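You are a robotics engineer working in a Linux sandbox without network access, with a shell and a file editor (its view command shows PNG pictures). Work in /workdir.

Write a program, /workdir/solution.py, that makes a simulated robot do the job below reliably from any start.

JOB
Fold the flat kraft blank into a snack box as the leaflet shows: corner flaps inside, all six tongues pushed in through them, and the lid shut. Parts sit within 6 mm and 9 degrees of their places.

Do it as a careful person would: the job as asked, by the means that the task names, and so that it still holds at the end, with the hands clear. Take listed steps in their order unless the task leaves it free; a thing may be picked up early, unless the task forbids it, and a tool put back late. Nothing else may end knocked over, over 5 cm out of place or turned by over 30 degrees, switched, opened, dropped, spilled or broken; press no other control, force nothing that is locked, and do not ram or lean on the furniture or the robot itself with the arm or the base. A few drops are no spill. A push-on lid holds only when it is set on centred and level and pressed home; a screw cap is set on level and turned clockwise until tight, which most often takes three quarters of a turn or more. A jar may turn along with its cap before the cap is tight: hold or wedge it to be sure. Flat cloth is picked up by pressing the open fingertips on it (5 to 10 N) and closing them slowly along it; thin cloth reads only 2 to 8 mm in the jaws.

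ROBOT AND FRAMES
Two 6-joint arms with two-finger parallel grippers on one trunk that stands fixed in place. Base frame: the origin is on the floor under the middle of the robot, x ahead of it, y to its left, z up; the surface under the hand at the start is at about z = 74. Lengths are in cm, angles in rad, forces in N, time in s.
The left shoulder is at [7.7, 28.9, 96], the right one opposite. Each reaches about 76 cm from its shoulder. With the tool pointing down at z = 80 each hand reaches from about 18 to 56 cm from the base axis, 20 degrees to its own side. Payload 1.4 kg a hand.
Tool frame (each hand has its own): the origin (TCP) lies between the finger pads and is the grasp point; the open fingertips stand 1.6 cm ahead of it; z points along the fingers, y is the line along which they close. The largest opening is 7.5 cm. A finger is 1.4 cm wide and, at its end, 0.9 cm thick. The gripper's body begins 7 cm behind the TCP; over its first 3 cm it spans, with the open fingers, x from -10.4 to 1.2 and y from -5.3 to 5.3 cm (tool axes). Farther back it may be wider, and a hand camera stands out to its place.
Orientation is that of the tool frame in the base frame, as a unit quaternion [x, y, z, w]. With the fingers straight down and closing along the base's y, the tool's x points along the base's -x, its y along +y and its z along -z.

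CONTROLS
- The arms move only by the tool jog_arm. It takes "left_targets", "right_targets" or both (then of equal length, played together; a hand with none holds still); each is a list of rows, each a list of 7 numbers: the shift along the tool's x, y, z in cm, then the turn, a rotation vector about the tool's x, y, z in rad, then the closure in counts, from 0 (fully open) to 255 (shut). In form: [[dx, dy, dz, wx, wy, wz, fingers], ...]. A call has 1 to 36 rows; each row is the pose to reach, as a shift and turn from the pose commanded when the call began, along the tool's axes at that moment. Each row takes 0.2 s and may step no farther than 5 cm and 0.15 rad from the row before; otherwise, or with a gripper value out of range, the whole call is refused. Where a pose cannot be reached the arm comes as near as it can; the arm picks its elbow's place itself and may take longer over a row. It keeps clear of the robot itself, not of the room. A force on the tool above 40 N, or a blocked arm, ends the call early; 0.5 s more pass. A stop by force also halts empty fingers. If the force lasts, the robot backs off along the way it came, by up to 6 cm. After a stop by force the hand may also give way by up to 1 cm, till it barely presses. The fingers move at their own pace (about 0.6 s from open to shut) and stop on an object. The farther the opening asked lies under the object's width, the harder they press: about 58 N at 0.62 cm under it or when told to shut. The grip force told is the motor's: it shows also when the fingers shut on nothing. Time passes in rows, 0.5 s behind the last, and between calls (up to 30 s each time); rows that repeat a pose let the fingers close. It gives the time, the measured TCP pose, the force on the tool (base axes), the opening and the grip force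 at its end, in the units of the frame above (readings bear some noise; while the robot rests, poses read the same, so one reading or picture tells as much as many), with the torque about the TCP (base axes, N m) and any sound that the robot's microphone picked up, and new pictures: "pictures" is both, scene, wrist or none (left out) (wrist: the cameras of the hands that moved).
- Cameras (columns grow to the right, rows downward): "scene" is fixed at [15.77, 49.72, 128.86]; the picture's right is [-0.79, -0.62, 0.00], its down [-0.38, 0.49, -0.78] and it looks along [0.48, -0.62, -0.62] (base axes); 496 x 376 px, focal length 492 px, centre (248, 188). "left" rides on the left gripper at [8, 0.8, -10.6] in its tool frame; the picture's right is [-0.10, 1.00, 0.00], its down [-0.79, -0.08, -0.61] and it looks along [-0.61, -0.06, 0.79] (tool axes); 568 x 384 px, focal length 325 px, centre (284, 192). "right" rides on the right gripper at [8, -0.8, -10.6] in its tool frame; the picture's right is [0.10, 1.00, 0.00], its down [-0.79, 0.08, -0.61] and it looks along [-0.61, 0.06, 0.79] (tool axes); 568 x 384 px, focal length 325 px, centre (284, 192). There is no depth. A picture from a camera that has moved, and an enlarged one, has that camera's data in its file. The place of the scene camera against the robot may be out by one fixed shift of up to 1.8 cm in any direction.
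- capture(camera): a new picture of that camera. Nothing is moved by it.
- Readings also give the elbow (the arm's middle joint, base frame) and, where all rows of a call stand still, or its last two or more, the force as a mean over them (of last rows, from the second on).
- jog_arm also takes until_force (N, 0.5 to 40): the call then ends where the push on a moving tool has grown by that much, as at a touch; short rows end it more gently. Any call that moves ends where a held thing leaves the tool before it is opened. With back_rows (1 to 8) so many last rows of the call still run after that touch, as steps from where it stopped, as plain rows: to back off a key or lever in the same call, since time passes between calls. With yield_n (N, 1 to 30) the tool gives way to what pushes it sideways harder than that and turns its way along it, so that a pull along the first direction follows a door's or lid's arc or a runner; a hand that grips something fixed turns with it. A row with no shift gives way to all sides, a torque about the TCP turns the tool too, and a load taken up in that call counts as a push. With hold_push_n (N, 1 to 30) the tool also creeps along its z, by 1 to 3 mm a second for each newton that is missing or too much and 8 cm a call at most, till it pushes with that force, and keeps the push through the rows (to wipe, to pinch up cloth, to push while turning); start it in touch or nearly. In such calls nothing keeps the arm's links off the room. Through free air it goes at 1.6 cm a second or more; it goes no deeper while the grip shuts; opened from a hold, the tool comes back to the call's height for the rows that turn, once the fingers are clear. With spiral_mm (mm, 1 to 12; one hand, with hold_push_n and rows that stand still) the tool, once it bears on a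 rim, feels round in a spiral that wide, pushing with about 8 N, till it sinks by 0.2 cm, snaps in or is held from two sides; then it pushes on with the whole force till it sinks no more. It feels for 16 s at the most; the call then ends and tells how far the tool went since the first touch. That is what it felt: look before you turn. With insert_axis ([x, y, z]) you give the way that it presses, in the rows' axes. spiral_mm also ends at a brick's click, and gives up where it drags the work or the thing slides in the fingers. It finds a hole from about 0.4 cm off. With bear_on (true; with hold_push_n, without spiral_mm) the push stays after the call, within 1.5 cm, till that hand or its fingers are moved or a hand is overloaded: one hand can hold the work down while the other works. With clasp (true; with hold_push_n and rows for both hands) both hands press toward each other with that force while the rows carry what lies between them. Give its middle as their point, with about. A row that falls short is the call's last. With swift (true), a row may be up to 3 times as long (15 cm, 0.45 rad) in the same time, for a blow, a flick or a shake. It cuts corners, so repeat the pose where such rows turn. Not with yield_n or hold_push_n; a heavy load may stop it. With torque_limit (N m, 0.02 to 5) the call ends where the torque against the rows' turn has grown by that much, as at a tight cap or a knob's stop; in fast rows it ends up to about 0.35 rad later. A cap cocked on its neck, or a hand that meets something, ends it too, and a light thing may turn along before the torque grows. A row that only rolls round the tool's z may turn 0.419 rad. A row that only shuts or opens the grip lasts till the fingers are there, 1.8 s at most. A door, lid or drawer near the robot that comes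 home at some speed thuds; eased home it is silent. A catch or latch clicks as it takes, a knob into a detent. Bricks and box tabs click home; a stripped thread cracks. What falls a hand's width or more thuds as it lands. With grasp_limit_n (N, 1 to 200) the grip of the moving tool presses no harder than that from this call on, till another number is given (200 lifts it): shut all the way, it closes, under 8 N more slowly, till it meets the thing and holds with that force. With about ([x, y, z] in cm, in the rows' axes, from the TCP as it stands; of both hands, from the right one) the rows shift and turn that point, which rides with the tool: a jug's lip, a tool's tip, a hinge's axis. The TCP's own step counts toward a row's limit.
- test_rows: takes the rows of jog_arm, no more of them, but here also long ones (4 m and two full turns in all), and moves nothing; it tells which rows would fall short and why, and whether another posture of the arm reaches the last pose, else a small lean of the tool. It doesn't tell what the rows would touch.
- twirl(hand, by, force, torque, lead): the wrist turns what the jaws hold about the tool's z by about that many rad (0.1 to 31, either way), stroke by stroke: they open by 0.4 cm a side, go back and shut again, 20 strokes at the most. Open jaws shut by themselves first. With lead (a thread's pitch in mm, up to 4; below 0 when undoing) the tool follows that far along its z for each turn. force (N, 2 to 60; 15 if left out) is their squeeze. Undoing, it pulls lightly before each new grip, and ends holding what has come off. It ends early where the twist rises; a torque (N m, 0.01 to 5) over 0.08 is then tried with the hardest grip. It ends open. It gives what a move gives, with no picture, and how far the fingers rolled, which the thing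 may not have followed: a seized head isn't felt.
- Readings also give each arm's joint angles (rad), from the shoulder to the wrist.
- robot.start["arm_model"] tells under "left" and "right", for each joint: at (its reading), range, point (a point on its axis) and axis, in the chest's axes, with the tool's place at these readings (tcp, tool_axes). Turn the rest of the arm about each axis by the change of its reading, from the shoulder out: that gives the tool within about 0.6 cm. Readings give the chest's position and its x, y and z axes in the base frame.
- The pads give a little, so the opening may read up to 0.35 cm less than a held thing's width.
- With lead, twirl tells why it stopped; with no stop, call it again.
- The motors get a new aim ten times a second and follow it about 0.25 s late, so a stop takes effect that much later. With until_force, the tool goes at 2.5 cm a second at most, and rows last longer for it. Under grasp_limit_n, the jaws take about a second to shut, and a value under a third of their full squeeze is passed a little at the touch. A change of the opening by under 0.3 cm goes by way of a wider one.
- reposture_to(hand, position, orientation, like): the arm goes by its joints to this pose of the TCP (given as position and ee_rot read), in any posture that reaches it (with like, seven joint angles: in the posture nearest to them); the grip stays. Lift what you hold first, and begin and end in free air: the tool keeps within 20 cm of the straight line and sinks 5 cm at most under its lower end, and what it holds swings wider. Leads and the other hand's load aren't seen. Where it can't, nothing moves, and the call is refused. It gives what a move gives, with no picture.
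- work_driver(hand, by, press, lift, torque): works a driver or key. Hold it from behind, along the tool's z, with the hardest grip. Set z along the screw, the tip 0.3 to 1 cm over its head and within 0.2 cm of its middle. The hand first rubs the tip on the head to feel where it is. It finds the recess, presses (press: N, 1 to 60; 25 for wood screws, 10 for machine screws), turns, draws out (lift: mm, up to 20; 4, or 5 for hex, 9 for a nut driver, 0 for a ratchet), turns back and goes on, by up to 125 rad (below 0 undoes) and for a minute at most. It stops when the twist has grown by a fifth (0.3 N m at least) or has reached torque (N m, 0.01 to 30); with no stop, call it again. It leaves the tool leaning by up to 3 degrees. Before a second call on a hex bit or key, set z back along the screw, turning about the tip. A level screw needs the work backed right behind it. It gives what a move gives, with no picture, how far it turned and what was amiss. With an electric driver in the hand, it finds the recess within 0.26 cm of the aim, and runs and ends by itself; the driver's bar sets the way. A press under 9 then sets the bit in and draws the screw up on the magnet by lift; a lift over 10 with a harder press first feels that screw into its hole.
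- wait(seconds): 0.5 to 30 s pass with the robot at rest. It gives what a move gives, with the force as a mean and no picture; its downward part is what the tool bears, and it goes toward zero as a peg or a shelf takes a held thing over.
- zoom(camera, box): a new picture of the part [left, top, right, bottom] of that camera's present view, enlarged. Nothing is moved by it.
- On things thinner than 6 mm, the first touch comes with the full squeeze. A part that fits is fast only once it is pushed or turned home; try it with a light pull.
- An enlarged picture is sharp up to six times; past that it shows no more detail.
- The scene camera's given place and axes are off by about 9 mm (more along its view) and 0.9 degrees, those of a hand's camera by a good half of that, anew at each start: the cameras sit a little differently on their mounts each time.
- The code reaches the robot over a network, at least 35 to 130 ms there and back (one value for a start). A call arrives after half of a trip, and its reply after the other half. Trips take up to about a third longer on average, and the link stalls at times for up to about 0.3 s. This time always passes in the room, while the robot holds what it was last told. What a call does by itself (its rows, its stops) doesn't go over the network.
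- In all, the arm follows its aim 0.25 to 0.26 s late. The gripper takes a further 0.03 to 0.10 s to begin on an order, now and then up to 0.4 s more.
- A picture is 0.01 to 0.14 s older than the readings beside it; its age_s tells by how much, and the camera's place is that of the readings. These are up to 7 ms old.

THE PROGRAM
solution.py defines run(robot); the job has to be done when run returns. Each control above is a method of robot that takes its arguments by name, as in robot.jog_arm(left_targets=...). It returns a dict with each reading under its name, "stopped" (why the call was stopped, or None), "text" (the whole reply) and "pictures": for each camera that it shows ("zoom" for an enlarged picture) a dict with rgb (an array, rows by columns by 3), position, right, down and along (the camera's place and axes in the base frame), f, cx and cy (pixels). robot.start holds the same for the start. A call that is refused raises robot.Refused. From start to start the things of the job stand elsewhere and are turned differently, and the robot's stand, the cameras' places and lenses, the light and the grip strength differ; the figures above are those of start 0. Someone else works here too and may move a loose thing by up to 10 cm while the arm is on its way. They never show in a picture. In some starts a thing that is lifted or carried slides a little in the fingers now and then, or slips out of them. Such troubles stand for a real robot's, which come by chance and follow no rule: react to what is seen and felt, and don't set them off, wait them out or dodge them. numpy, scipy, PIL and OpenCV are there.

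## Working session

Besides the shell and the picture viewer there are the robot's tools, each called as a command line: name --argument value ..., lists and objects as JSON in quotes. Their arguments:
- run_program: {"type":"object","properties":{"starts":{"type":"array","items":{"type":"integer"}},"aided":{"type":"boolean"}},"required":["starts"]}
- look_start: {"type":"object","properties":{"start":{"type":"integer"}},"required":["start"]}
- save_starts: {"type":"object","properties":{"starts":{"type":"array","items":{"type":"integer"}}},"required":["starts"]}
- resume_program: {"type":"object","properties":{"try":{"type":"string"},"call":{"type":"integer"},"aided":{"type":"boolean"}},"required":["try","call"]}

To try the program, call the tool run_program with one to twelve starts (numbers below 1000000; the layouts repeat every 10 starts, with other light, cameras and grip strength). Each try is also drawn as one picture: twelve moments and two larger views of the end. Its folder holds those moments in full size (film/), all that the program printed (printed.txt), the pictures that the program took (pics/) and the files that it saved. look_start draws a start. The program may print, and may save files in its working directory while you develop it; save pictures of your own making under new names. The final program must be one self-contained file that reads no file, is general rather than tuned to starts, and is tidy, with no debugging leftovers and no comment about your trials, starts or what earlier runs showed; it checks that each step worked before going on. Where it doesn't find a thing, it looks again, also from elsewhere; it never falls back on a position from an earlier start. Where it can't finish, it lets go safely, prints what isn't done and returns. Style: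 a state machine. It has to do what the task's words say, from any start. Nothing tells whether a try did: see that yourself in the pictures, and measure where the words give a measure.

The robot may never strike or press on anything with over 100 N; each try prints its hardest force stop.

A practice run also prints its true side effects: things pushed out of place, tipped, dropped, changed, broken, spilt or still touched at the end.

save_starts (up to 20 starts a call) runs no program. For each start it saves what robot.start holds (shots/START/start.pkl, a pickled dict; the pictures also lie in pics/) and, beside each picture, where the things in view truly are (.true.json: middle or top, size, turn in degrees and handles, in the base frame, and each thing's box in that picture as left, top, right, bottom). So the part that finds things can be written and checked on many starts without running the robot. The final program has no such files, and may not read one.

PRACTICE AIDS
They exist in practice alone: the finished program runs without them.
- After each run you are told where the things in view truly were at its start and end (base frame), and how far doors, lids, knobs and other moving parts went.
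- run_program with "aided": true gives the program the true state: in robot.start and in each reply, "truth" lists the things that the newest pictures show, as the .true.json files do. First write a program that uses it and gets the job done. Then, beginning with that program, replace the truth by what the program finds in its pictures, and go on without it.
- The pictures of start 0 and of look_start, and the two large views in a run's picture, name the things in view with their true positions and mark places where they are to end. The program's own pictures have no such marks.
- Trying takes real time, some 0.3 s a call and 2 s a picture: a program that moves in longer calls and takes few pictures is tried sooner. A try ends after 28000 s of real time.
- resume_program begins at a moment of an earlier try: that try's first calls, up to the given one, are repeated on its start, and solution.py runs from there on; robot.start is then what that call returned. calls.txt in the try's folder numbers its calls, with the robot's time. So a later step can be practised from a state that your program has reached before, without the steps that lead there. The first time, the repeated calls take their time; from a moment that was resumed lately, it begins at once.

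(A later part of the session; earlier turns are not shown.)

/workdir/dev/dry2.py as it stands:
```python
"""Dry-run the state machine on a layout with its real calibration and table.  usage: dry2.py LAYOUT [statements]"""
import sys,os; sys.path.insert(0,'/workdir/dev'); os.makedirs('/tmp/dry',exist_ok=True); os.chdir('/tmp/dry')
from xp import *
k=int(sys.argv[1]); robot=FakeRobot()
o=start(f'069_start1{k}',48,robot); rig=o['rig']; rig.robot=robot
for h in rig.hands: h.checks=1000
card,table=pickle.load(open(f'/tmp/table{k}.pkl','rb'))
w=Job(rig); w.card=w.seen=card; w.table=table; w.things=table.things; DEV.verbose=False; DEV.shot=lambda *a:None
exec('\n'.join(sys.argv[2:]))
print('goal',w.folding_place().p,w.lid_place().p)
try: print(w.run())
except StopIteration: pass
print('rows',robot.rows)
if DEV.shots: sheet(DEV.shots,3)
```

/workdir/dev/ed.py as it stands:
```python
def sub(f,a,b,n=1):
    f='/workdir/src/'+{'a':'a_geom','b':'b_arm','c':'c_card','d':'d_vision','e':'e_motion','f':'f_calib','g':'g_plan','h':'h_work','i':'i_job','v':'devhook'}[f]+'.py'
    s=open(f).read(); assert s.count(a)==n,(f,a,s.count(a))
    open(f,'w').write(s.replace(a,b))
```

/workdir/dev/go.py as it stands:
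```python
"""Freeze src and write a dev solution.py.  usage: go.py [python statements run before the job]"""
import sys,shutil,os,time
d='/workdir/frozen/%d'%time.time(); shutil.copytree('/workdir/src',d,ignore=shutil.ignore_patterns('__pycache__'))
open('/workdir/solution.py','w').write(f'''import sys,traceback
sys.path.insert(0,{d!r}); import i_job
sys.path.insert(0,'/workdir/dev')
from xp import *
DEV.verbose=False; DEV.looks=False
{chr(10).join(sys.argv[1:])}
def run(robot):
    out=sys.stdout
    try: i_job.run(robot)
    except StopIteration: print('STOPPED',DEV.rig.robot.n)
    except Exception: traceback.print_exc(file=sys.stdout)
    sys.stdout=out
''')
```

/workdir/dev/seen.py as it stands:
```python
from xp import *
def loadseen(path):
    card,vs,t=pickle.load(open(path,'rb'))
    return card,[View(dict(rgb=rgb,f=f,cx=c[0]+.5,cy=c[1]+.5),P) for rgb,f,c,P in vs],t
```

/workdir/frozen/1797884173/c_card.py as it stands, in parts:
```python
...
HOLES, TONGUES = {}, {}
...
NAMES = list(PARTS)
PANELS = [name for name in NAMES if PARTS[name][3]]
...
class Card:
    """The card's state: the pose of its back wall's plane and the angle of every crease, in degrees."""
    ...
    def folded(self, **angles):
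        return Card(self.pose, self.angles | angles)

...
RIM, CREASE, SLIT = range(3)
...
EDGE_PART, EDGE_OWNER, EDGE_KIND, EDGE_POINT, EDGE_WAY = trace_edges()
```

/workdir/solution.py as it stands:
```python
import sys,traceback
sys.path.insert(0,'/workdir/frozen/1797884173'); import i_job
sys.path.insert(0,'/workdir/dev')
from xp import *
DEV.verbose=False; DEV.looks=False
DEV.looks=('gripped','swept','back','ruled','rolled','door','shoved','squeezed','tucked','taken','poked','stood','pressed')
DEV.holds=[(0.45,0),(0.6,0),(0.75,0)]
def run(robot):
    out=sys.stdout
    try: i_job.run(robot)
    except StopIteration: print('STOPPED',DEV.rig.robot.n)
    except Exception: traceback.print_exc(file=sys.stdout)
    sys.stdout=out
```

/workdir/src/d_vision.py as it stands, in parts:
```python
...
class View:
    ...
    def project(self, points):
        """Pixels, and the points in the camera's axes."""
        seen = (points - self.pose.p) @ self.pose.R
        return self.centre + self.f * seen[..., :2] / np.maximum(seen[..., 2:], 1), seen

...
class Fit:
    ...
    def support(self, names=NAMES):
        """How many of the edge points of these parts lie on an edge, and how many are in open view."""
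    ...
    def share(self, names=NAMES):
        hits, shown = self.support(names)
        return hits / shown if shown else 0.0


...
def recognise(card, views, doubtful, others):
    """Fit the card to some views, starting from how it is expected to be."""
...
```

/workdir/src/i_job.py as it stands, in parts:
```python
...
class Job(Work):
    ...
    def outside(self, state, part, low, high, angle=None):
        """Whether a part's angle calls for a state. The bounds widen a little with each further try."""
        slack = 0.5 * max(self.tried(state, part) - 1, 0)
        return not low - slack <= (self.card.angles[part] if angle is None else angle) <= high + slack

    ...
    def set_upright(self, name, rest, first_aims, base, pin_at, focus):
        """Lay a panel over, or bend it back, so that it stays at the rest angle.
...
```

```bash
cd /workdir; awk '/STATE.*slide_out/{p=1} p' runs/076_start38/log.txt | grep -v "^   \(edge\|begun\|risen\|poke \)" | cut -c1-230 | head -90
```

```text
STATE 640 slide_out  t=835 cpu=68
   squeezed floor=89.0 front=88.7 wallL=89.9 wallR=90.7 frontflapL=89.6 frontflapR=106.7 backflapL=89.3 backflapR=105.3 box=[45.4, 5.1] 86 t88 
  SEEN 658 t=925 (1168, 1442) [63.1  5.4] 90.5 lid=0 frontflapL=86(90) backflapL=86? fronttongueL=65(69) frontflapR=90(106) backflapR=97(98) skirtR=13 backtongueR=67(71)
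STATE 658 tuck_flaps  t=925 cpu=88
   choose R (-1, 26, 0) 1.5/0.5
   tucked wallL=90.3 frontflapL=89.9 backflapL=89.8 box=[57.8, 5.2] 92 t89 
   choose L (1, 26, 0) 2.2/0.7
   tucked wallR=90.3 frontflapR=89.9 backflapR=89.9 box=[57.9, 4.5] 90 t88 
  SEEN 682 t=967 (1224, 1492) [63.1  5. ] 90.3 frontflapL=86(90) backflapR=89 backtongueR=67(71)
STATE 682 set_skirt skirtR t=967 cpu=96
  SEEN 710 t=1029 (1125, 1454) [63.1  5.1] 90.3 frontflapL=85(90) backtongueR=67(71)
STATE 710 set_skirt skirtL t=1029 cpu=106
  SEEN 738 t=1079 (1149, 1455) [63.3  5.2] 90.5 frontflapL=86(90) backflapL=45? backtongueR=67(71)
STATE 738 set_lid_flap lidflapR t=1079 cpu=116
  SEEN 766 t=1141 (1127, 1456) [63.3  5.1] 90.5 frontflapL=86(90) lidflapR=3 backtongueR=67(71)
STATE 766 set_lid_flap lidflapR t=1141 cpu=125
  SEEN 795 t=1205 (1128, 1436) [63.3  5.2] 90.5 lip=5 frontflapL=85(90) lidflapR=98 backtongueR=67(71)
STATE 795 set_lid_flap lidflapL t=1205 cpu=135
  SEEN 823 t=1257 (1093, 1423) [63.3  5.1] 90.5 frontflapL=85(90) backtongueR=67(71)
STATE 823 push_lid_tongue lidtongueR t=1258 cpu=145
  NOTE 831 stopped in row 1 (right hand): the held thing left the tool; the commanded pose is now the measured one ['stopped in row 1 (right hand): the held thing left the tool; the commanded pose is now the measured one']
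TROUBLE 831 a move ended early: stopped in row 1 (right hand): the held thing left the tool; the commanded pose is now the measured one < push_lid_tongue hold_lip pinch grip play
push lid tongue lidtongueR: a move ended early: stopped in row 1 (right hand): the held thing left the tool; the commanded pose is now the measured one
STATE 839 look_again  t=1284 cpu=146
  SEEN 848 t=1302 (1087, 1376) [63.9  6.1] 96.6 lip=16? frontflapL=85(90) backflapL=88 lidflapL=85 skirtR=91(87) fronttongueR=64(47) backtongueR=67(71)
STATE 848 set_skirt skirtR t=1302 cpu=154
  SEEN 869 t=1354 (1036, 1332) [63.9  6. ] 96.5 lip=6 frontflapL=86(90) skirtR=89(87) fronttongueR=64(47) backtongueR=67(71)
STATE 869 set_skirt skirtL t=1354 cpu=164
  SEEN 896 t=1411 (1042, 1360) [63.9  6. ] 96.5 lip=3 frontflapL=86(90) backflapL=84? skirtR=90(87) backtongueR=67(71)
STATE 896 set_lid_flap lidflapL t=1411 cpu=174
  SEEN 923 t=1461 (1027, 1341) [63.8  6. ] 96.5 lip=6 frontflapL=86(90) lidflapL=98(100) skirtR=90(87) backtongueR=67(71)
STATE 923 push_lid_tongue lidtongueR t=1461 cpu=185
   choose R (-48, 42, 59) 1.3/0.4
   taken lip=37.4 lidflapL=99.9 lidflapR=96.0 skirtL=87.7 skirtR=90.5 box=[60.0, 4.9] 96 t76 
   sight (396, 519) [-0.1   0.15 -0.04] 89.0 89.5
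   poked lip=90.4 skirtR=91.0 lidtongueR=72.6 lidflapR=102.9  gap=7.51 off=[-0.08 -0.07  0.14]
  SEEN 968 t=1530 (865, 1181) [64.   6.2] 97.2 lip=83 frontflapL=86(90) fronttongueL=65(58) skirtR=86(83) lidflapR=95(92) fronttongueR=64(47) backtongueR=67(71)
TROUBLE 968 the card is not to be seen < push_lid_tongue survey
push lid tongue lidtongueR: the card is not to be seen
STATE 972 look_again  t=1535 cpu=195
  SEEN 980 t=1549 (886, 1087) [64.   6.2] 97.2 lip=84 frontflapL=84(90) backflapL=84(89) skirtR=88(83) lidflapR=96(92) fronttongueR=64(47) backtongueR=67(71)
STATE 980 push_lid_tongue lidtongueL t=1549 cpu=202
   taken lip=90.6 lidflapL=99.8 lidflapR=91.6 skirtL=87.6 skirtR=82.0 box=[59.1, 4.9] 97 t88 
   sight (479, 694) [-0.17 -0.07  0.01] 86.5 90.3
TROUBLE 993 the card is not where it was < push_lid_tongue poke sight
push lid tongue lidtongueL: the card is not where it was
STATE 999 look_again  t=1570 cpu=203
  SEEN 1007 t=1586 (905, 1126) [64.2  6.2] 97.1 lip=84? frontflapL=83(90) backflapL=85(89) fronttongueL=65(58) skirtR=85(81) lidflapR=94(91) fronttongueR=64(47) backtongueR=67(71)
STATE 1007 push_lid_tongue lidtongueL t=1586 cpu=211
   taken lip=90.4 lidflapL=99.8 lidflapR=91.0 skirtL=87.6 skirtR=81.1 box=[59.3, 4.9] 96 t88 
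   sight (512, 705) [-0.31  0.04  0.02] 86.4 90.1
   poked lip=91.2 skirtL=91.1 lidtongueL=73.4 lidflapL=107.7  gap=7.5 off=[0.   0.08 0.13]
  SEEN 1046 t=1648 (950, 1272) [64.4  6.3] 97.3 lip=84 frontflapL=86(90) backflapL=51? fronttongueL=65(58) lidtongueL=-0(41) backflapR=88 lidflapR=94(91) fronttongueR=64(47) backtongueR=67(71)
TROUBLE 1046 the card is not to be seen < push_lid_tongue survey
push lid tongue lidtongueL: the card is not to be seen
STATE 1050 look_again  t=1652 cpu=221
  SEEN 1058 t=1666 (1002, 1220) [64.6  6.2] 96.8 lip=85 frontflapL=86(90) backflapL=82(89) fronttongueL=65(58) lidtongueL=38(41) skirtR=85(81) fronttongueR=64(47) backtongueR=67(71)
STATE 1058 stand_up  t=1666 cpu=228
   stood lid=6.8 lip=84.2 skirtL=88.4 skirtR=81.4 box=[46.5, 7.2] 155 t6 
  SEEN 1073 t=1707 (504, 631) [43.7  2.4] 156.2 lid=3 frontflapL=85(90) backflapL=82(89) fronttongueL=65(58) lidtongueL=38(42) skirtR=80(81) fronttongueR=64(47) backtongueR=67(71)
STATE 1073 shut_lid  t=1707 cpu=237
   pressed lid=73.7 lip=91.7 skirtL=88.0 skirtR=81.4 lidtongueL=? lidtongueR=39.2 box=[48.1, 5.2] 157 t0 
  SEEN 1092 t=1737 (424, 515) [42.8  5.1] 167.1 lid=77(74) lip=82(85) backflapL=82(89) skirtL=90(88) lidflapL=97(104) skirtR=82
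STATE 1092 shut_lid  t=1737 cpu=241
   pressed lid=78.8 lip=91.6 skirtL=87.9 skirtR=81.3 lidtongueL=? lidtongueR=39.2 box=[44.5, 9.6] 167 t0 
  SEEN 1110 t=1757 (480, 567) [42.7  5.1] 166.9 lid=81(78) lip=80(84) backflapL=82(89) lidflapL=97(126)
STATE 1110 shut_lid  t=1757 cpu=245
   pressed lid=78.6 lip=88.5 skirtL=87.9 skirtR=81.3 lidtongueL=? lidtongueR=39.2 box=[44.5, 9.6] 167 t0 
  SEEN 1128 t=1778 (486, 576) [42.8  5.1] 166.7 lid=81(78) lip=80(84) wallL=87(90) backflapL=82(89) skirtL=91(88) lidflapL=97(126) wallR=93(90) lidflapR=96(93)
STATE 1128 shut_lid  t=1778 cpu=250
   pressed lid=78.6 lip=89.3 skirtL=87.9 skirtR=81.3 lidtongueL=? lidtongueR=39.2 box=[44.7, 9.5] 166 t0 
  SEEN 1147 t=1796 (489, 572) [42.8  5.3] 166.3 lid=80(78) lip=81(84) wallL=86(90) backflapL=82(89) skirtL=92(88) lidflapL=97(126) wallR=94(90) lidflapR=97(93)
STATE 1147 shut_lid  t=1796 cpu=251
   pressed lid=78.6 lip=88.0 skirtL=87.8 skirtR=81.3 lidtongueL=? lidtongueR=39.2 box=[44.6, 9.8] 166 t0 
  SEEN 1165 t=1816 (483, 576) [42.7  5.3] 166.6 lid=80(78) lip=80(84) wallL=86(90) backflapL=82(89) skirtL=93(88) lidflapL=97(126) wallR=94(90) lidflapR=97(93)
STATE 1165 shut_lid  t=1816 cpu=256
   pressed lid=78.6 lip=89.1 skirtL=87.8 skirtR=81.3 lidtongueL=? lidtongueR=39.2 box=[44.5, 9.8] 166 t0 
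  SEEN 1183 t=1838 (470, 570) [42.7  5.3] 166.4 lid=81(78) lip=80(84) wallL=86(90) backflapL=82(89) skirtL=93(88) lidflapL=97(126) wallR=95(90) lidflapR=97(93)
STATE 1183 shut_lid  t=1838 cpu=261
   pressed lid=78.6 lip=89.0 skirtL=87.8 skirtR=81.3 lidtongueL=? lidtongueR=39.2 box=[44.6, 9.8] 166 t0 
  SEEN 1202 t=1860 (469, 575) [42.8  5.3] 166.5 lid=81(78) lip=80(84) wallL=86(90) backflapL=82(89) skirtL=94(88) lidflapL=97(126) wallR=95(90) lidflapR=97(93)
STATE 1202 shut_lid  t=1860 cpu=267
   pressed lid=78.6 lip=88.2 skirtL=87.8 skirtR=81.3 lidtongueL=? lidtongueR=39.2 box=[44.6, 9.8] 166 t0 
  SEEN 1220 t=1877 (493, 569) [42.8  5.4] 166.2 lid=81(78) lip=80(84) wallL=86(90) backflapL=82(89) skirtL=94(88) lidflapL=97(126) wallR=95(90) lidflapR=97(93)
STATE 1220 shut_lid  t=1877 cpu=268
   pressed lid=78.6 lip=88.5 skirtL=87.8 skirtR=81.3 lidtongueL=? lidtongueR=39.2 box=[44.7, 9.8] 166 t0 
  SEEN 1238 t=1894 (486, 570) [42.8  5.4] 166.4 lid=81(78) lip=80(84) wallL=86(90) backflapL=82(89) skirtL=95(88) lidflapL=97(126) wallR=95(90) lidflapR=97(93)
Not done: shut lid, and the steps after it.
END 1240 t=1897 cpu=271
FINAL BAD lid,lidflapL,fronttongueR floor=88 front=88 lid=78 lip=84 wallL=90 frontflapL=90 backflapL=89 skirtL=88 lidflapL=126 fronttongueL=58? backtongueL=67 lidtongueL=41? wallR=90 frontflapR=90 backflapR=89 skirtR=81 lidflapR=9
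```

```bash
cd /workdir; cat dev/tl.py; python3 dev/tl.py 076_start38 skirtR lidflapR lidtongueR skirtL lidflapL lidtongueL lip | tail -48 | cut -c1-150
```

```text
"""timeline of true angles: tl.py RUN name [name..]"""
import sys,glob,pickle,re; sys.path.insert(0,'/workdir/dev'); from xp import *
run=sys.argv[1]; names=sys.argv[2:]
st={int(l.split()[1]):' '.join(l.split()[2:4]).split(' t=')[0] for l in open(f'/workdir/runs/{run}/log.txt') if l.startswith('STATE')}
last=None
for f in sorted(glob.glob(f'/workdir/runs/{run}/seen_*.pkl')+glob.glob(f'/workdir/runs/{run}/zoom_*.pkl'),key=lambda f:int(re.findall(r'(\d+)\.pkl',f)[0])):
    n=int(re.findall(r'(\d+)\.pkl',f)[0]); t=pickle.load(open(f,'rb'))[2]
    v=[t.get(k) for k in names]
    if any(x is not None for x in v) and v!=last: print(n,st[max(k for k in st if k<n)],*['-' if x is None else '%.0f'%x for x in v],end=' | ')
    last=v
print()
99 place 12 0 -0 12 -0 -0 12 | 150 set_corner_flap frontflapL 12 - - 12 - - - | 288 bend_tongues wallR 12 - -0 12 - - - | 296 bend_tongues wallR 12 - 
```

View /workdir/runs/076_start38/seen_968.png

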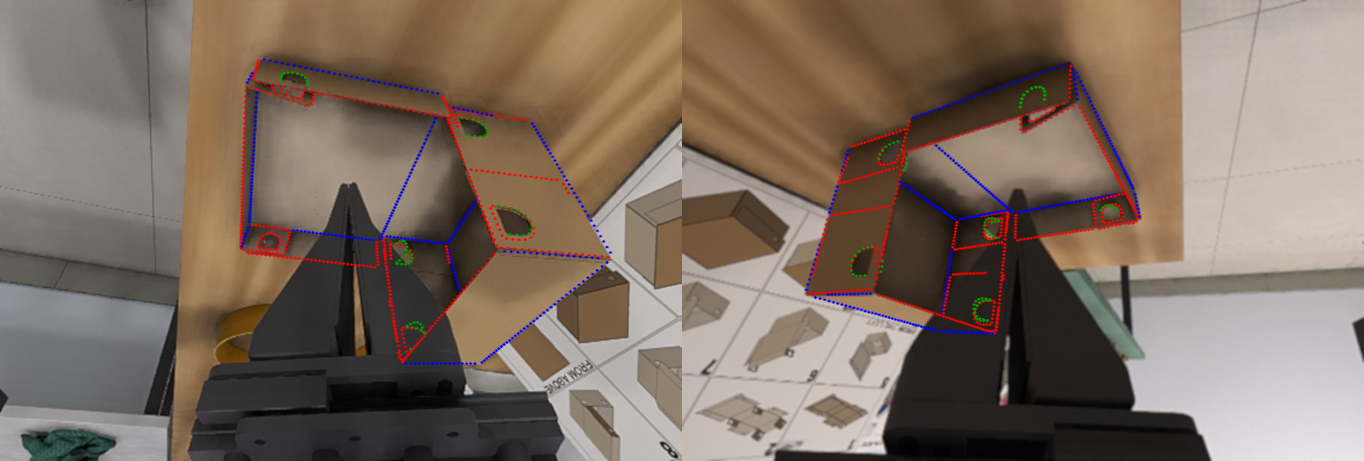

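```bash
cd /workdir; for s in 38 30 35 36 37 39; do echo "== $s"; python3 dev/tl.py 076_start$s skirtR lidflapR lidtongueR skirtL lidflapL lidtongueL lip | tr '|' '\n' | awk '/set_lid_flap/{p=1} p' | uniq -f1 | head -22 | tr '\n' '|'; echo; grep "poked\|FINAL" runs/076_start$s/log.txt | cut -c1-330; done
```

```text
== 38
 766 set_lid_flap lidflapR 87 4 -0 86 1 -0 6 | 795 set_lid_flap lidflapR 87 96 -0 86 1 -0 5 | 823 set_lid_flap lidflapL 87 96 -0 86 96 -0 5 | 848 look_again 87 96 -0 84 85 -0 - | 869 set_skirt skirtR 87 96 -0 84 85 -0 7 | 896 set_skirt skirtL 87 96 -0 88 85 -0 3 | 923 set_lid_flap lidflapL 87 96 -0 88 100 -0 7 | 968 push_lid_tongue lidtongueR 83 92 40 88 100 -0 83 | 1007 look_again 81 91 39 88 100 -0 - | 1046 push_lid_tongue lidtongueL 81 91 39 88 100 41 84 | 1073 stand_up 81 93 39 88 100 42 84 | 1092 shut_lid 81 - 39 88 104 - 85 | 1110 shut_lid 81 93 39 88 126 - 84 | |
   poked lip=90.4 skirtR=91.0 lidtongueR=72.6 lidflapR=102.9  gap=7.51 off=[-0.08 -0.07  0.14]
   poked lip=91.2 skirtL=91.1 lidtongueL=73.4 lidflapL=107.7  gap=7.5 off=[0.   0.08 0.13]
FINAL BAD lid,lidflapL,fronttongueR floor=88 front=88 lid=78 lip=84 wallL=90 frontflapL=90 backflapL=89 skirtL=88 lidflapL=126 fronttongueL=58? backtongueL=67 lidtongueL=41? wallR=90 frontflapR=90 backflapR=89 skirtR=81 lidflapR=93 fronttongueR=47? backtongueR=71? lidtongueR=39 ([44.6, 9.9, 74.0], 166.0, 0)
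== 30
 721 set_lid_flap lidflapR 86 4 -0 87 1 -0 6 | 750 set_lid_flap lidflapR 86 94 -0 87 1 -0 5 | 778 set_lid_flap lidflapL 86 94 -0 87 96 -0 5 | 824 push_lid_tongue lidtongueR 90 94 46 86 95 -0 83 | 867 push_lid_tongue lidtongueL 90 93 46 91 95 54 83 | 887 stand_up 91 94 46 91 95 54 83 | 905 shut_lid 91 91 26 91 92 26 84 | 933 press_lip 91 92 35 90 93 41 83 | |
   poked lip=91.7 skirtR=90.9 lidtongueR=76.9 lidflapR=97.1  gap=7.48 off=[-0.08 -0.15  0.1 ]
   poked lip=91.0 skirtL=91.0 lidtongueL=96.9 lidflapL=101.1  gap=7.5 off=[-0.06 -0.01  0.09]
FINAL BAD fronttongueL,fronttongueR floor=89 front=89 lid=91 lip=83 wallL=90 frontflapL=90? backflapL=90 skirtL=90 lidflapL=93 fronttongueL=46? backtongueL=66? lidtongueL=41 wallR=90 frontflapR=90 backflapR=90 skirtR=91 lidflapR=92 fronttongueR=47? backtongueR=64? lidtongueR=35 ([46.2, 0.4, 74.0], 150.0, 0)
== 35
 585 set_lid_flap lidflapR 87 94 -0 87 1 -0 5 | 613 set_lid_flap lidflapL 87 94 -0 87 95 -0 5 | 638 look_again 87 94 -0 80 - - 16 | 665 set_skirt skirtL 87 94 -0 88 81 -0 4 | 692 set_lid_flap lidflapL 87 94 -0 87 98 -0 7 | 719 look_again 74 93 -0 87 98 -0 10 | 747 set_skirt skirtR 87 93 -0 87 98 -0 7 | 771 look_again 87 93 -0 87 90 -0 - | 816 push_lid_tongue lidtongueR 90 93 46 87 90 -0 83 | 858 push_lid_tongue lidtongueL 90 93 45 89 94 45 83 | 877 stand_up 90 93 45 89 93 45 83 | 893 shut_lid 90 91 26 89 91 32 84 | 920 press_lip 90 92 35 89 91 35 83 | |
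   poked lip=90.3 skirtR=91.2 lidtongueR=76.0 lidflapR=110.0  gap=7.48 off=[-0.04  0.03  0.17]
   poked lip=91.7 skirtL=90.9 lidtongueL=78.6 lidflapL=93.2  gap=7.48 off=[-0.12  0.14  0.07]
FINAL BAD fronttongueL,fronttongueR floor=89 front=89 lid=91 lip=83 wallL=90 frontflapL=90? backflapL=89 skirtL=89 lidflapL=91 fronttongueL=45? backtongueL=70? lidtongueL=35 wallR=90 frontflapR=90 backflapR=89 skirtR=90 lidflapR=92 fronttongueR=40? backtongueR=68? lidtongueR=35 ([45.9, -1.7, 74.0], 160.0, 0)
== 36
 604 set_lid_flap lidflapR 88 3 -0 88 1 -0 5 | 633 set_lid_flap lidflapR 88 93 -0 88 1 -0 5 | 658 set_lid_flap lidflapL 88 93 -0 88 96 -0 5 | 682 look_again 87 93 -0 83 84 -0 16 | 709 set_lid_flap lidflapL 87 93 -0 83 98 -0 7 | 754 push_lid_tongue lidtongueR 91 96 50 83 89 -0 83 | 793 push_lid_tongue lidtongueL 90 93 50 88 96 42 84 | 812 stand_up 92 96 50 85 94 41 83 | 828 shut_lid 91 92 26 85 92 32 84 | 856 press_lip 88 93 39 84 92 35 83 | |
   poked lip=90.7 skirtR=91.0 lidtongueR=87.5 lidflapR=97.1  gap=7.48 off=[0.02 0.   0.22]
   poked lip=91.4 skirtL=91.0 lidtongueL=74.9 lidflapL=98.8  gap=7.49 off=[-0.07  0.04  0.13]
FINAL BAD fronttongueL,fronttongueR floor=89 front=89 lid=91 lip=83 wallL=90 frontflapL=90? backflapL=89 skirtL=84 lidflapL=92 fronttongueL=50? backtongueL=70? lidtongueL=35 wallR=90 frontflapR=90 backflapR=90 skirtR=88 lidflapR=93 fronttongueR=50? backtongueR=67? lidtongueR=39 ([46.5, -2.1, 74.0], 156.0, 0)
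== 37
 728 set_lid_flap lidflapR 87 3 -0 86 1 -0 6 | 756 set_lid_flap lidflapR 87 94 -0 86 1 -0 5 | 785 set_lid_flap lidflapL 87 94 -0 86 94 -0 5 | 826 push_lid_tongue lidtongueR 90 94 42 86 93 -0 83 | 868 push_lid_tongue lidtongueL 90 92 42 91 95 42 83 | 888 stand_up 90 92 41 91 94 42 83 | 904 shut_lid 90 91 33 91 91 26 84 | 931 press_lip 90 92 33 91 92 34 83 | |
   poked lip=91.1 skirtR=90.9 lidtongueR=74.4 lidflapR=96.8  gap=7.48 off=[-0.17 -0.18  0.12]
   poked lip=91.4 skirtL=90.9 lidtongueL=75.3 lidflapL=97.0  gap=7.5 off=[-0.22  0.28  0.01]
FINAL BAD fronttongueR floor=89 front=89 lid=91 lip=83 wallL=90 frontflapL=90? backflapL=89 skirtL=91 lidflapL=92 fronttongueL=58? backtongueL=68? lidtongueL=34 wallR=90 frontflapR=90 backflapR=90 skirtR=90 lidflapR=92 fronttongueR=48? backtongueR=72? lidtongueR=33 ([46.6, 0.7, 74.0], 151.0, 0)
== 39
 632 set_lid_flap lidflapR 83 94 -0 89 1 -0 6 | 662 set_lid_flap lidflapL 83 94 -0 89 97 -0 5 | 708 push_lid_tongue lidtongueR 89 94 43 89 96 -0 83 | 749 push_lid_tongue lidtongueL 89 93 43 84 96 44 83 | 768 stand_up 90 94 43 84 96 44 83 | 786 shut_lid 90 91 27 84 93 34 84 | 814 press_lip 90 92 34 84 93 36 83 | |
   poked lip=91.6 skirtR=90.9 lidtongueR=76.4 lidflapR=96.7  gap=7.5 off=[-0.26 -0.09  0.13]
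   poked lip=91.2 skirtL=91.0 lidtongueL=76.6 lidflapL=98.8  gap=7.49 off=[-0.03  0.03  0.15]
FINAL BAD fronttongueL,fronttongueR floor=88 front=89 lid=92 lip=83 wallL=90 frontflapL=90? backflapL=90 skirtL=84 lidflapL=93 fronttongueL=48? backtongueL=69? lidtongueL=36 wallR=90 frontflapR=90 backflapR=90 skirtR=90 lidflapR=92 fronttongueR=44? backtongueR=67? lidtongueR=34 ([46.4, 5.5, 74.0], 151.0, 0)
```

```bash
cd /workdir; for s in 30 35 36 37 38 39; do echo "== $s"; awk '/^STATE/{p=($3=="set_lid_flap")} p' runs/076_start$s/log.txt | grep -v SEEN | cut -c1-60 | tr '\n' ' ' | sed 's/STATE/\n/g; s/  */ /g; s/t=[0-9]* cpu=[0-9]*//g'; echo; done
```

```text
== 30

 693 set_lid_flap lidflapR  edge 3 0.04 -0.07 begun 0.08 -0.14 risen -0.44 0.26 
 721 set_lid_flap lidflapR  edge 3 0.06 -0.09 begun -0.08 0.08 risen 1.15 -0.01 
 750 set_lid_flap lidflapL  edge 3 0.18 -0.07 begun 0.0 -0.07 risen 1.45 -0.18 
== 35

 557 set_lid_flap lidflapR  edge 3 -0.02 -0.07 begun 0.02 -0.17 risen 1.29 -0.24 
 585 set_lid_flap lidflapL  edge 3 0.16 -0.1 begun -0.01 -0.08 risen 1.36 -0.19 
 665 set_lid_flap lidflapL  edge 0 0.06 0.18 risen 0.05 0.14 
== 36

 576 set_lid_flap lidflapR  edge 3 0.63 0.15 begun -0.24 0.0 risen -1.31 0.43 
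 604 set_lid_flap lidflapR  edge 3 0.55 0.02 begun -0.2 -0.09 risen 1.3 -0.18 
 633 set_lid_flap lidflapL  edge 3 0.37 -0.02 begun -0.14 0.06 risen 1.49 -0.18 
 682 set_lid_flap lidflapL  edge 0 -0.01 -0.07 risen -0.04 -0.17 
== 37

 692 set_lid_flap lidflapR  edge 3 0.61 -0.02 begun -1.69 0.57 edge 4 0.54 -0.03 begun -0.27 -0.0 risen -1.27 0.62 
 728 set_lid_flap lidflapR  edge 3 0.19 -0.03 begun -0.11 -0.04 risen 1.16 0.01 
 756 set_lid_flap lidflapL  edge 3 0.51 -0.1 begun -0.18 0.03 risen 1.33 -0.15 
== 38

 738 set_lid_flap lidflapR  edge 3 0.35 0.06 begun -0.29 0.08 risen -1.21 0.65 
 766 set_lid_flap lidflapR  edge 3 0.37 0.06 begun -0.27 -0.02 risen 1.17 0.06 
 795 set_lid_flap lidflapL  edge 3 0.12 -0.11 begun -0.01 -0.1 risen 1.35 -0.18 
 896 set_lid_flap lidflapL  edge 0 0.03 0.08 risen 0.07 0.05 
== 39

 604 set_lid_flap lidflapR  edge 3 -0.06 -0.04 begun 0.01 -0.14 risen 1.21 -0.15 
 632 set_lid_flap lidflapL  edge 3 0.19 0.01 begun 0.04 0.06 risen 1.57 -0.27 
```

```bash
cd /workdir; cat > /tmp/e1.py <<'EOF'
import sys; sys.path.insert(0,'dev')
from ed import sub
sub('c','''    def upright(self):''','''    def nested(self):
        """The card with each flap kept inside the side wall or the skirt that stands over it."""
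        angles = dict(self.angles)
        for side, (flap, cover, *others) in product(SIDES, (("frontflap", "wall", "floor", "front"),
                                                            ("backflap", "wall", "floor"), ("lidflap", "skirt", "lip"))):
            if min(angles[name] for name in (flap + side, cover + side, *others)) > 75:
                angles[flap + side], angles[cover + side] = max(angles[flap + side], 90), min(angles[cover + side], 90.5)
        return self if angles == self.angles else Card(self.pose, angles)

    def upright(self):''')
sub('d','''        self.prior, self.card, self.views = card, card, [copy(view) for view in views]
''','''        self.prior = self.card = card.nested()
        self.views = [copy(view) for view in views]
''')
sub('d','''for n, d in zip(NAMES, change[6:first])})
''','''for n, d in zip(NAMES, change[6:first])}).nested()
''')
sub('i','''self.outside(self.set_skirt, skirt, 83, 90.5)''','''self.outside(self.set_skirt, skirt, 85, 91.5)''')
sub('i','''max(88, angles["skirt" + side] + 2), 98)''','''max(89, angles["skirt" + side] + 1), 96.5)''')
sub('i','''self.set_upright(skirt, 87, (148, 84), base''','''self.set_upright(skirt, 88, (149.5, 85), base''')
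sub('i','''self.set_upright(flap, 94, (165, 91), "lip"''','''self.set_upright(flap, 93, (163.5, 90), "lip"''')
EOF
python3 /tmp/e1.py; sed -n 1,20p src/a_geom.py; cat > dev/re_seen.py <<'EOF'
import sys; sys.path.insert(0,'/workdir/dev')
from seen import *
for path in sys.argv[1:]:
    card,views,t=loadseen(path); t0=time.time()
    fit=recognise(card,views,[n for n in PANELS[1:] if abs(t.get(n,card.angles[n])-card.angles[n])>15],PANELS[1:]); c=fit.card
    print(path[-24:],fit.support(),'%.2f %.1fs'%(fit.share(),time.time()-t0),*[f"{n}={a:.0f}({t[n]:.0f})" for n,a in c.angles.items() if abs(t.get(n,a)-a)>2.5 and 'tongue' not in n])
EOF
python3 dev/re_seen.py runs/076_start38/seen_{658,738,823,923,968,1046,1073,1110}.pkl $(ls runs/076_start33/seen_*.pkl | sort -t_ -k3 -n | tail -4) runs/076_start30/seen_{824,867,887,905,933}.pkl
```

```text
from devhook import DEV  # DEV
from collections import Counter
from contextlib import suppress
from copy import copy
from itertools import product

import cv2
import numpy as np
from scipy.ndimage import gaussian_filter1d, maximum_filter
from scipy.sparse.csgraph import dijkstra
from scipy.spatial.transform import Rotation
from scipy.stats import siegelslopes

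# ---------------------------------------------------------------- geometry

X, Y, Z = np.eye(3)
TABLE = 74.0
RANDOM = np.random.default_rng(0)


076_start38/seen_658.pkl (1138, 1364) 0.83 3.9s frontflapR=90(106)
076_start38/seen_738.pkl (1089, 1339) 0.81 4.0s
076_start38/seen_823.pkl (1036, 1341) 0.77 3.6s
076_start38/seen_923.pkl (1004, 1263) 0.79 4.0s skirtR=90(87)
076_start38/seen_968.pkl (897, 1181) 0.76 4.0s skirtR=86(83)
76_start38/seen_1046.pkl (939, 1184) 0.79 3.8s
76_start38/seen_1073.pkl (499, 617) 0.81 2.3s frontflapL=93(90)
76_start38/seen_1110.pkl (473, 562) 0.84 1.5s lid=81(78) lip=80(84) skirtL=90(88) lidflapL=97(126)
76_start33/seen_1083.pkl (1096, 1306) 0.84 2.5s backflapR=93(90)
76_start33/seen_1106.pkl (1106, 1314) 0.84 2.8s backflapR=93(90)
76_start33/seen_1128.pkl (1077, 1361) 0.79 3.7s lid=-3(-7)
76_start33/seen_1141.pkl (858, 1019) 0.84 3.4s front=10(88) frontflapR=88(90)
076_start30/seen_824.pkl (1124, 1375) 0.82 3.9s backflapR=92(90)
076_start30/seen_867.pkl (1128, 1395) 0.81 3.4s
076_start30/seen_887.pkl (614, 721) 0.85 0.2s
076_start30/seen_905.pkl (554, 668) 0.83 1.8s lip=78(84) wallL=85(90) lidflapL=94(92) wallR=85(90)
076_start30/seen_933.pkl (690, 848) 0.81 2.6s wallL=85(90) wallR=85(90)
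```

```bash
cd /workdir; cat > /tmp/v.py <<'EOF'
import sys; sys.path.insert(0,'/workdir/dev')
from seen import *
ims=[]
for path in sys.argv[1:]:
    card,views,t=loadseen(path)
    fit=recognise(card,views,[],[]); row=[]
    print(fit.support(),{n:fit.support([n]) for n in NAMES if fit.support([n])[1]})
    for v,f in zip(fit.views,fit.matches):
        im=cv2.resize(v.rgb,None,fx=1.6,fy=1.6,interpolation=cv2.INTER_CUBIC).copy()
        m=cv2.resize(v.dark.astype('u1'),None,fx=1.6,fy=1.6)>0; im[m]=im[m]//2+np.array([0,0,60],'u1')
        px=v.project(f['points'])[0]; ok=(f['trust']>0)&(np.abs(f['offset'])<0.8+0.03*f['scale'])
        for p,o,op in zip(px,ok,f['open']):
            if op: cv2.circle(im,tuple(((p+.5)*1.6).astype(int)),1,(0,255,0) if o else (255,0,0),-1)
        row.append(im)
    ims.append(np.hstack(row))
cv2.imwrite('/tmp/v.png',np.vstack(ims)[...,::-1])
EOF
python3 /tmp/v.py runs/076_start38/seen_823.pkl runs/076_start38/seen_968.pkl
```

```text
(1036, 1341) {'floor': (35, 42), 'front': (44, 104), 'lid': (63, 66), 'lip': (132, 132), 'wallL': (88, 128), 'frontflapL': (8, 28), 'backflapL': (53, 66), 'skirtL': (101, 140), 'lidflapL': (83, 98), 'backtongueL': (2, 2), 'lidtongueL': (22, 24), 'wallR': (111, 139), 'frontflapR': (30, 38), 'backflapR': (44, 61), 'skirtR': (116, 139), 'lidflapR': (85, 96), 'backtongueR': (8, 14), 'lidtongueR': (11, 24)}
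(887, 1179) {'floor': (41, 41), 'front': (38, 97), 'lid': (63, 63), 'lip': (126, 158), 'wallL': (82, 124), 'frontflapL': (20, 33), 'backflapL': (31, 44), 'skirtL': (84, 112), 'lidflapL': (65, 77), 'backtongueL': (8, 8), 'lidtongueL': (8, 12), 'wallR': (94, 130), 'frontflapR': (19, 25), 'backflapR': (21, 37), 'skirtR': (116, 127), 'lidflapR': (62, 75), 'backtongueR': (4, 9), 'lidtongueR': (5, 7)}
```

View /tmp/v.png

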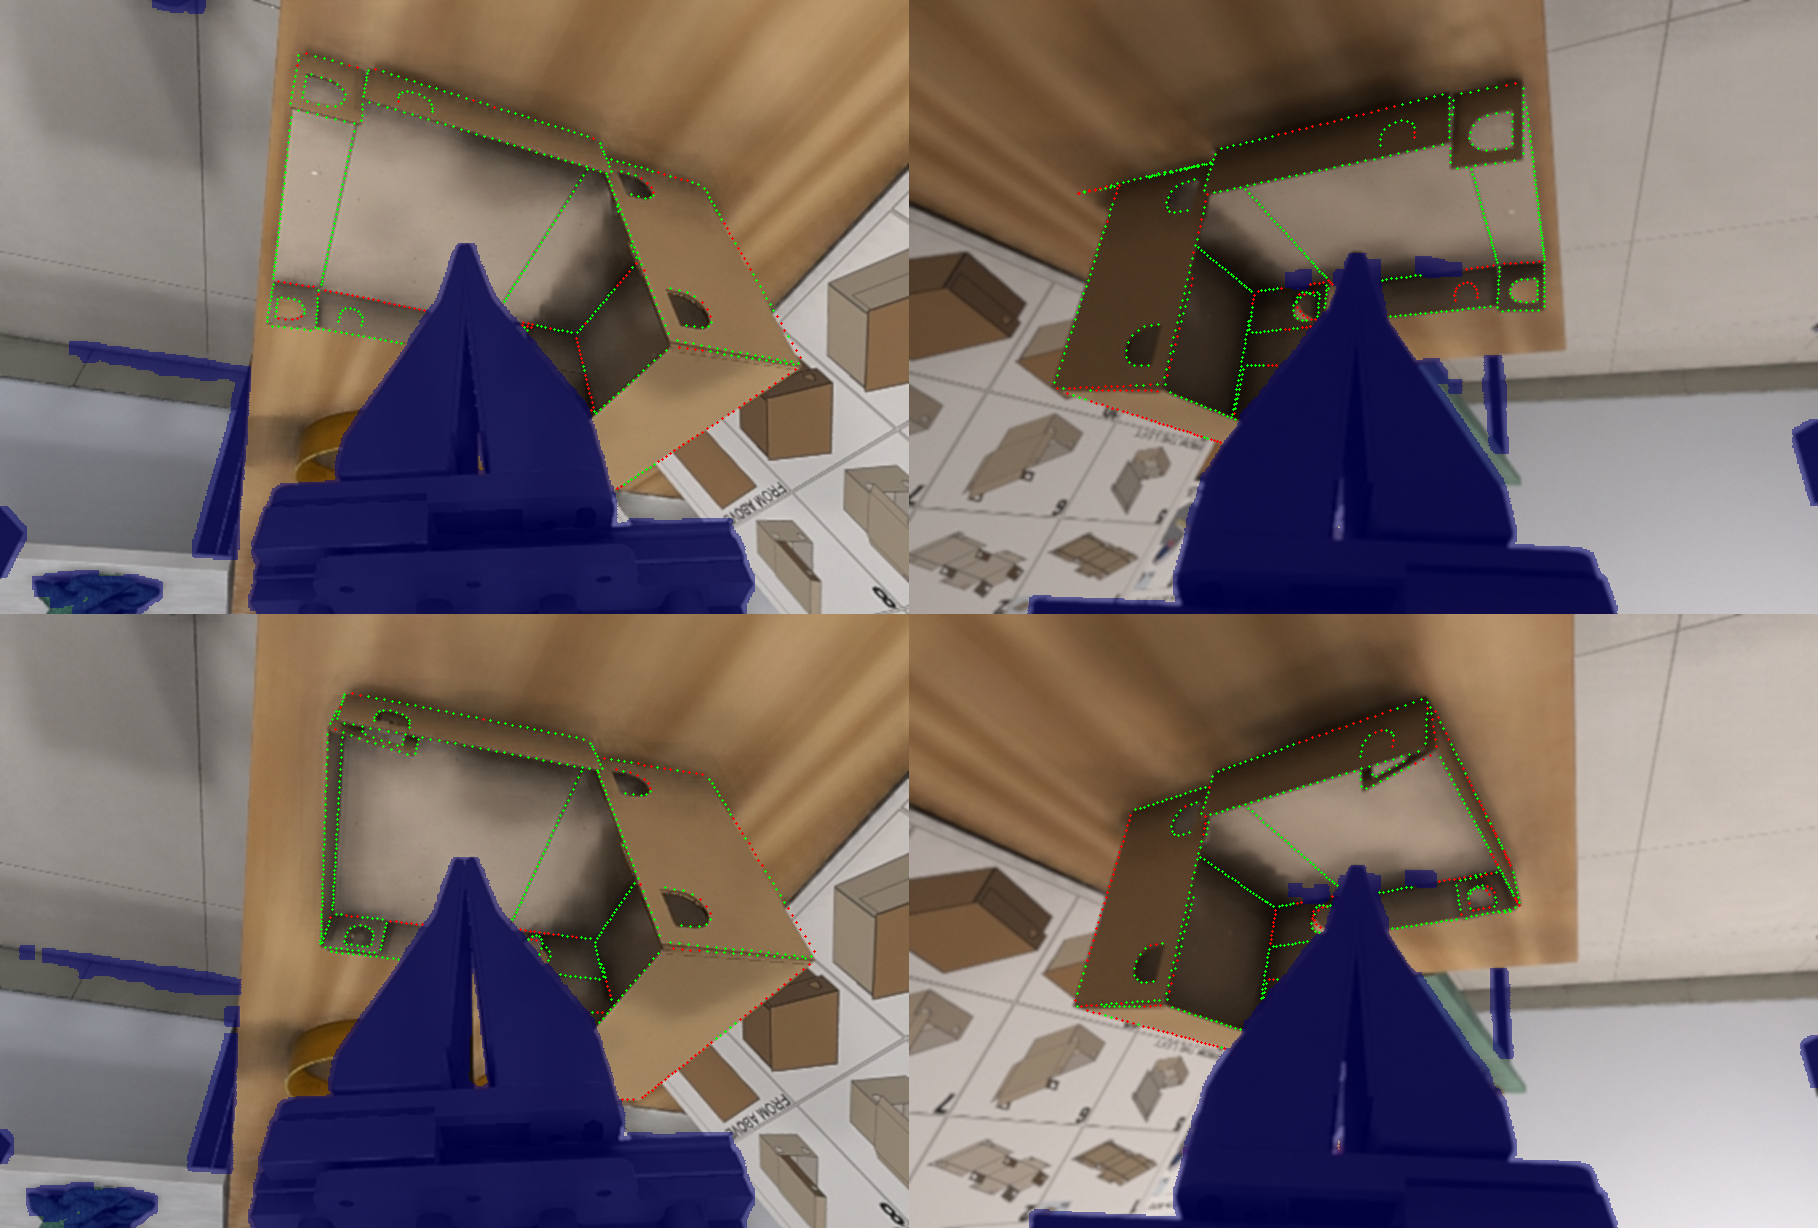

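```bash
cd /workdir; cat > /tmp/v2.py <<'EOF'
import sys,glob,re; sys.path.insert(0,'/workdir/dev')
from seen import *
import c_card, d_vision
paths=[]
for s in (30,33,35,38,39):
    p=sorted(glob.glob(f'/workdir/runs/076_start{s}/seen_*.pkl'),key=lambda f:int(re.findall(r'(\d+)\.pkl',f)[0])); paths+=p[s%3::3]
data=[loadseen(p) for p in paths]
def free0(self):
    bent = np.array([name in TONGUES and self.angles[name] > 12 for name in NAMES]); return (EDGE_KIND == RIM) | bent[EDGE_OWNER]
def free1(self):
    bent = np.array([self.angles[name] > (12 if name in TONGUES else 45) for name in NAMES]); return (EDGE_KIND == RIM) | bent[EDGE_OWNER]
for f in (free0,free1):
    Card.free_edges=f; sh=[]; err=[]; st=[]
    for card,views,t in data:
        c=card.folded(**{n:t[n] for n in PANELS[1:] if n in t})
        spread = (0.5, 0.5, 0.1, 2, 2, 3) if card.upright() else (0.5, 0.5, 0.03, 0.3, 0.3, 3)
        fit=Fit(c.folded(**{n:c.angles[n]+np.random.default_rng(len(n)+len(sh)).normal(0,2.5) for n in PANELS[1:]}), views, spread, dict.fromkeys(PANELS[1:], 4), np.repeat((0.03, 0.1), 3))
        sh.append(fit.share()); st.append(2 if card.upright() else int(c.angles['floor']>60))
        err.append([fit.card.angles[n]-t.get(n,np.nan) for n in PANELS[1:]])
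    sh,err,st=map(np.array,(sh,err,st))
    for k in range(3):
        print(f.__name__,k,(st==k).sum(),np.round(np.percentile(sh[st==k],(0,10,50,90)),2),*[f"{n}:{np.nanmedian(e):.1f}/{np.nanpercentile(np.abs(e),85):.1f}" for n,e in zip(PANELS[1:],err[st==k].T)])
EOF
python3 /tmp/v2.py 2>&1 | grep -v Warn
```

```text
free0 0 19 [0.88 0.92 0.95 0.98] floor:-0.2/0.8 front:-0.1/0.4 lid:0.1/0.5 lip:-0.6/1.0 wallL:-0.1/0.9 frontflapL:0.3/0.8 backflapL:-0.1/0.9 skirtL:-0.5/1.0 lidflapL:-2.3/3.3 wallR:0.1/2.6 frontflapR:0.3/0.8 backflapR:0.6/2.5 skirtR:-0.1/0.9 lidflapR:-0.1/1.0
free0 1 26 [0.31 0.77 0.83 0.88] floor:0.3/1.0 front:-0.3/2.1 lid:0.1/0.4 lip:0.5/1.3 wallL:-0.6/1.1 frontflapL:0.3/1.0 backflapL:1.4/2.1 skirtL:-0.4/1.7 lidflapL:-0.8/1.4 wallR:0.3/0.4 frontflapR:0.4/1.0 backflapR:0.7/2.3 skirtR:0.7/2.0 lidflapR:0.1/1.6
free0 2 6 [0.79 0.81 0.84 0.86] floor:-1.4/2.2 front:0.8/1.2 lid:1.8/2.8 lip:-3.3/4.0 wallL:-2.4/3.6 frontflapL:2.7/2.7 backflapL:1.3/2.4 skirtL:1.0/1.6 lidflapL:-0.7/1.4 wallR:-0.1/2.0 frontflapR:0.3/2.2 backflapR:2.0/2.5 skirtR:0.8/1.4 lidflapR:0.1/3.6
free1 0 19 [0.92 0.92 0.97 0.99] floor:-0.1/0.7 front:0.0/0.5 lid:0.2/0.7 lip:-0.6/1.3 wallL:0.0/0.6 frontflapL:0.5/0.7 backflapL:0.0/0.7 skirtL:-0.3/0.9 lidflapL:-1.1/3.3 wallR:0.1/2.2 frontflapR:0.5/0.9 backflapR:0.6/1.1 skirtR:0.0/0.9 lidflapR:0.0/1.0
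free1 1 26 [0.38 0.84 0.9  0.96] floor:0.2/0.4 front:-0.2/3.0 lid:0.1/0.4 lip:-0.2/1.7 wallL:-0.2/0.5 frontflapL:0.8/1.2 backflapL:1.6/1.9 skirtL:0.3/1.2 lidflapL:-0.1/1.1 wallR:0.1/0.4 frontflapR:0.3/0.8 backflapR:1.5/2.7 skirtR:0.3/1.5 lidflapR:-0.0/2.2
free1 2 6 [0.83 0.86 0.89 0.91] floor:0.1/0.8 front:-0.9/1.3 lid:0.5/1.1 lip:-0.5/4.4 wallL:-1.0/5.7 frontflapL:2.7/2.7 backflapL:1.3/2.3 skirtL:0.4/1.2 lidflapL:-0.7/1.4 wallR:-0.2/1.7 frontflapR:1.0/2.2 backflapR:1.4/2.5 skirtR:0.2/0.3 lidflapR:-0.8/1.6
```

```bash
cd /workdir; cat > /tmp/e1.py <<'EOF'
import sys; sys.path.insert(0,'dev')
from ed import sub
sub('c','''[name in TONGUES and self.angles[name] > 12 for name in NAMES]''','''[self.angles[name] > (12 if name in TONGUES else 45) for name in NAMES]''')
EOF
python3 /tmp/e1.py; grep -B3 "TROUBLE" runs/076_start3[12]/log.txt | cut -c1-210 | head -60
```

```text
runs/076_start31/log.txt-   sight (286, 310) [-0.28  0.1   0.06] 72.8
runs/076_start31/log.txt-   gripped wallR=69.1 backtongueR=27.3  gap=0.65 off=[ 0.19  0.23 -0.11]
runs/076_start31/log.txt-  NOTE 333 stopped in row 5 (right hand): the force on the tool passed its limit at 40 N (the readings are from after the stop); the commanded pose is now the measured one ['stops so fa
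runs/076_start31/log.txt:TROUBLE 333 a move ended early: stopped in row 5 (right hand): the force on the tool passed its limit at 40 N (the readings are from after the stop); the commanded pose is now the measu
--
runs/076_start31/log.txt-  NOTE 678 None ['stops so far: 1, the hardest at 40 N']
runs/076_start31/log.txt-  NOTE 679 None ['stops so far: 1, the hardest at 40 N']
runs/076_start31/log.txt-  SEEN 680 t=878 (341, 704) [53.2 -1.3] 90.7 lid=87? lip=-1? wallR=88? skirtR=-1?
runs/076_start31/log.txt:TROUBLE 680 the card is not to be seen < roll_up push_wall survey
--
runs/076_start31/log.txt-  NOTE 690 None ['stops so far: 1, the hardest at 40 N']
runs/076_start31/log.txt-  NOTE 691 None ['stops so far: 1, the hardest at 40 N']
runs/076_start31/log.txt-  SEEN 692 t=920 (158, 562) [46.9 -1.5] 88.5 floor=86? front=7? lid=-5? wallL=64? wallR=54? backflapR=87?
runs/076_start31/log.txt:TROUBLE 692 the card is not to be seen < look_again survey
--
runs/076_start31/log.txt-  NOTE 706 None ['stops so far: 1, the hardest at 40 N']
runs/076_start31/log.txt-  NOTE 707 None ['stops so far: 1, the hardest at 40 N']
runs/076_start31/log.txt-  SEEN 708 t=1023 (277, 643) [64.8  9.4] 90.5 floor=122? front=130? lid=17? lip=77? wallL=62? frontflapL=99? backflapL=83? skirtL=98?
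runs/076_start31/log.txt:TROUBLE 708 the card is not to be seen < look_again survey
--
runs/076_start31/log.txt-  NOTE 721 None ['stops so far: 1, the hardest at 40 N']
runs/076_start31/log.txt-  NOTE 722 None ['stops so far: 1, the hardest at 40 N']
runs/076_start31/log.txt-  SEEN 723 t=1131 (270, 486) [64.8 11.3] 90.4 floor=115? front=8? lip=107? wallL=59? frontflapL=134? backflapL=134? skirtL=13?
runs/076_start31/log.txt:TROUBLE 723 the card is not to be seen < look_again survey
--
runs/076_start31/log.txt-  NOTE 737 None ['stops so far: 1, the hardest at 40 N']
runs/076_start31/log.txt-  NOTE 738 None ['stops so far: 1, the hardest at 40 N']
runs/076_start31/log.txt-  SEEN 739 t=1217 (63, 132) [65.   8.5] 88.9 floor=105? front=95? lid=80? lip=-1? wallL=62? skirtL=2? lidflapL=38? wallR=0? frontflapR=0? skirtR=0?
runs/076_start31/log.txt:TROUBLE 739 the card is not to be seen < look_again survey
--
runs/076_start31/log.txt-  NOTE 753 None ['stops so far: 1, the hardest at 40 N']
runs/076_start31/log.txt-  NOTE 754 None ['stops so far: 1, the hardest at 40 N']
runs/076_start31/log.txt-  SEEN 755 t=1299 (42, 84) [64.5  7.2] 90.7 floor=103? front=93? lid=121? wallL=70? skirtL=84?
runs/076_start31/log.txt:TROUBLE 755 the card is not to be seen < look_again survey
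--
runs/076_start31/log.txt-  NOTE 762 None ['stops so far: 1, the hardest at 40 N']
runs/076_start31/log.txt-  NOTE 763 None ['stops so far: 1, the hardest at 40 N']
runs/076_start31/log.txt-   choose L (-95, 62, -15) inf/inf
runs/076_start31/log.txt:TROUBLE 763 the left hand has no way to reach the card < look_again survey look_at choose
--
runs/076_start31/log.txt-  NOTE 777 None ['stops so far: 1, the hardest at 40 N']
runs/076_start31/log.txt-  NOTE 778 None ['stops so far: 1, the hardest at 40 N']
runs/076_start31/log.txt-  SEEN 779 t=1461 (53, 129) [64.5 16.9] 91.4 floor=-0? front=0? lid=72? lip=0? wallL=63? skirtL=5? skirtR=6? lidflapR=-3?
runs/076_start31/log.txt:TROUBLE 779 the card is not to be seen < look_again survey
--
runs/076_start31/log.txt-  NOTE 791 None ['stops so far: 1, the hardest at 40 N']
runs/076_start31/log.txt-  NOTE 792 None ['stops so far: 1, the hardest at 40 N']
runs/076_start31/log.txt-  SEEN 793 t=1521 (196, 479) [46.4 13.7] 62.2 floor=7? front=7? wallL=65?
runs/076_start31/log.txt:TROUBLE 793 the card is not to be seen < look_again survey
--
runs/076_start31/log.txt-  NOTE 807 None ['stops so far: 1, the hardest at 40 N']
runs/076_start31/log.txt-  NOTE 808 None ['stops so far: 1, the hardest at 40 N']
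runs/076_start31/log.txt-  SEEN 809 t=1586 (0, 0) [44.  -0.7] 77.4 floor=82? front=8? wallL=63?
runs/076_start31/log.txt:TROUBLE 809 the card is not to be seen < look_again survey
--
runs/076_start32/log.txt-   ruled wallL=70.5 fronttongueL=25.9  gap=2.97 off=[ 0.   -0.1   0.01]
runs/076_start32/log.txt-   HOLD backtongueL (0.45, 0) 0
runs/076_start32/log.txt-   sight (198, 322) [-0.07  0.13 -0.22] 50.0
runs/076_start32/log.txt:TROUBLE 463 the card is not where it was < bend_tongues crease sight
--
```

```bash
cd /workdir; python3 dev/dry2.py 2 2>&1 | tail -3; python3 dev/go.py "DEV.looks=('gripped','swept','ruled','rolled','door','shoved','squeezed','tucked','taken','poked','stood','pressed')" "DEV.holds=[(0.6,0.1),(0.6,0.2),(0.6,0.3)]"
```

```text
STATE 0 press_lip  t=27 cpu=28
None
rows 3672
```

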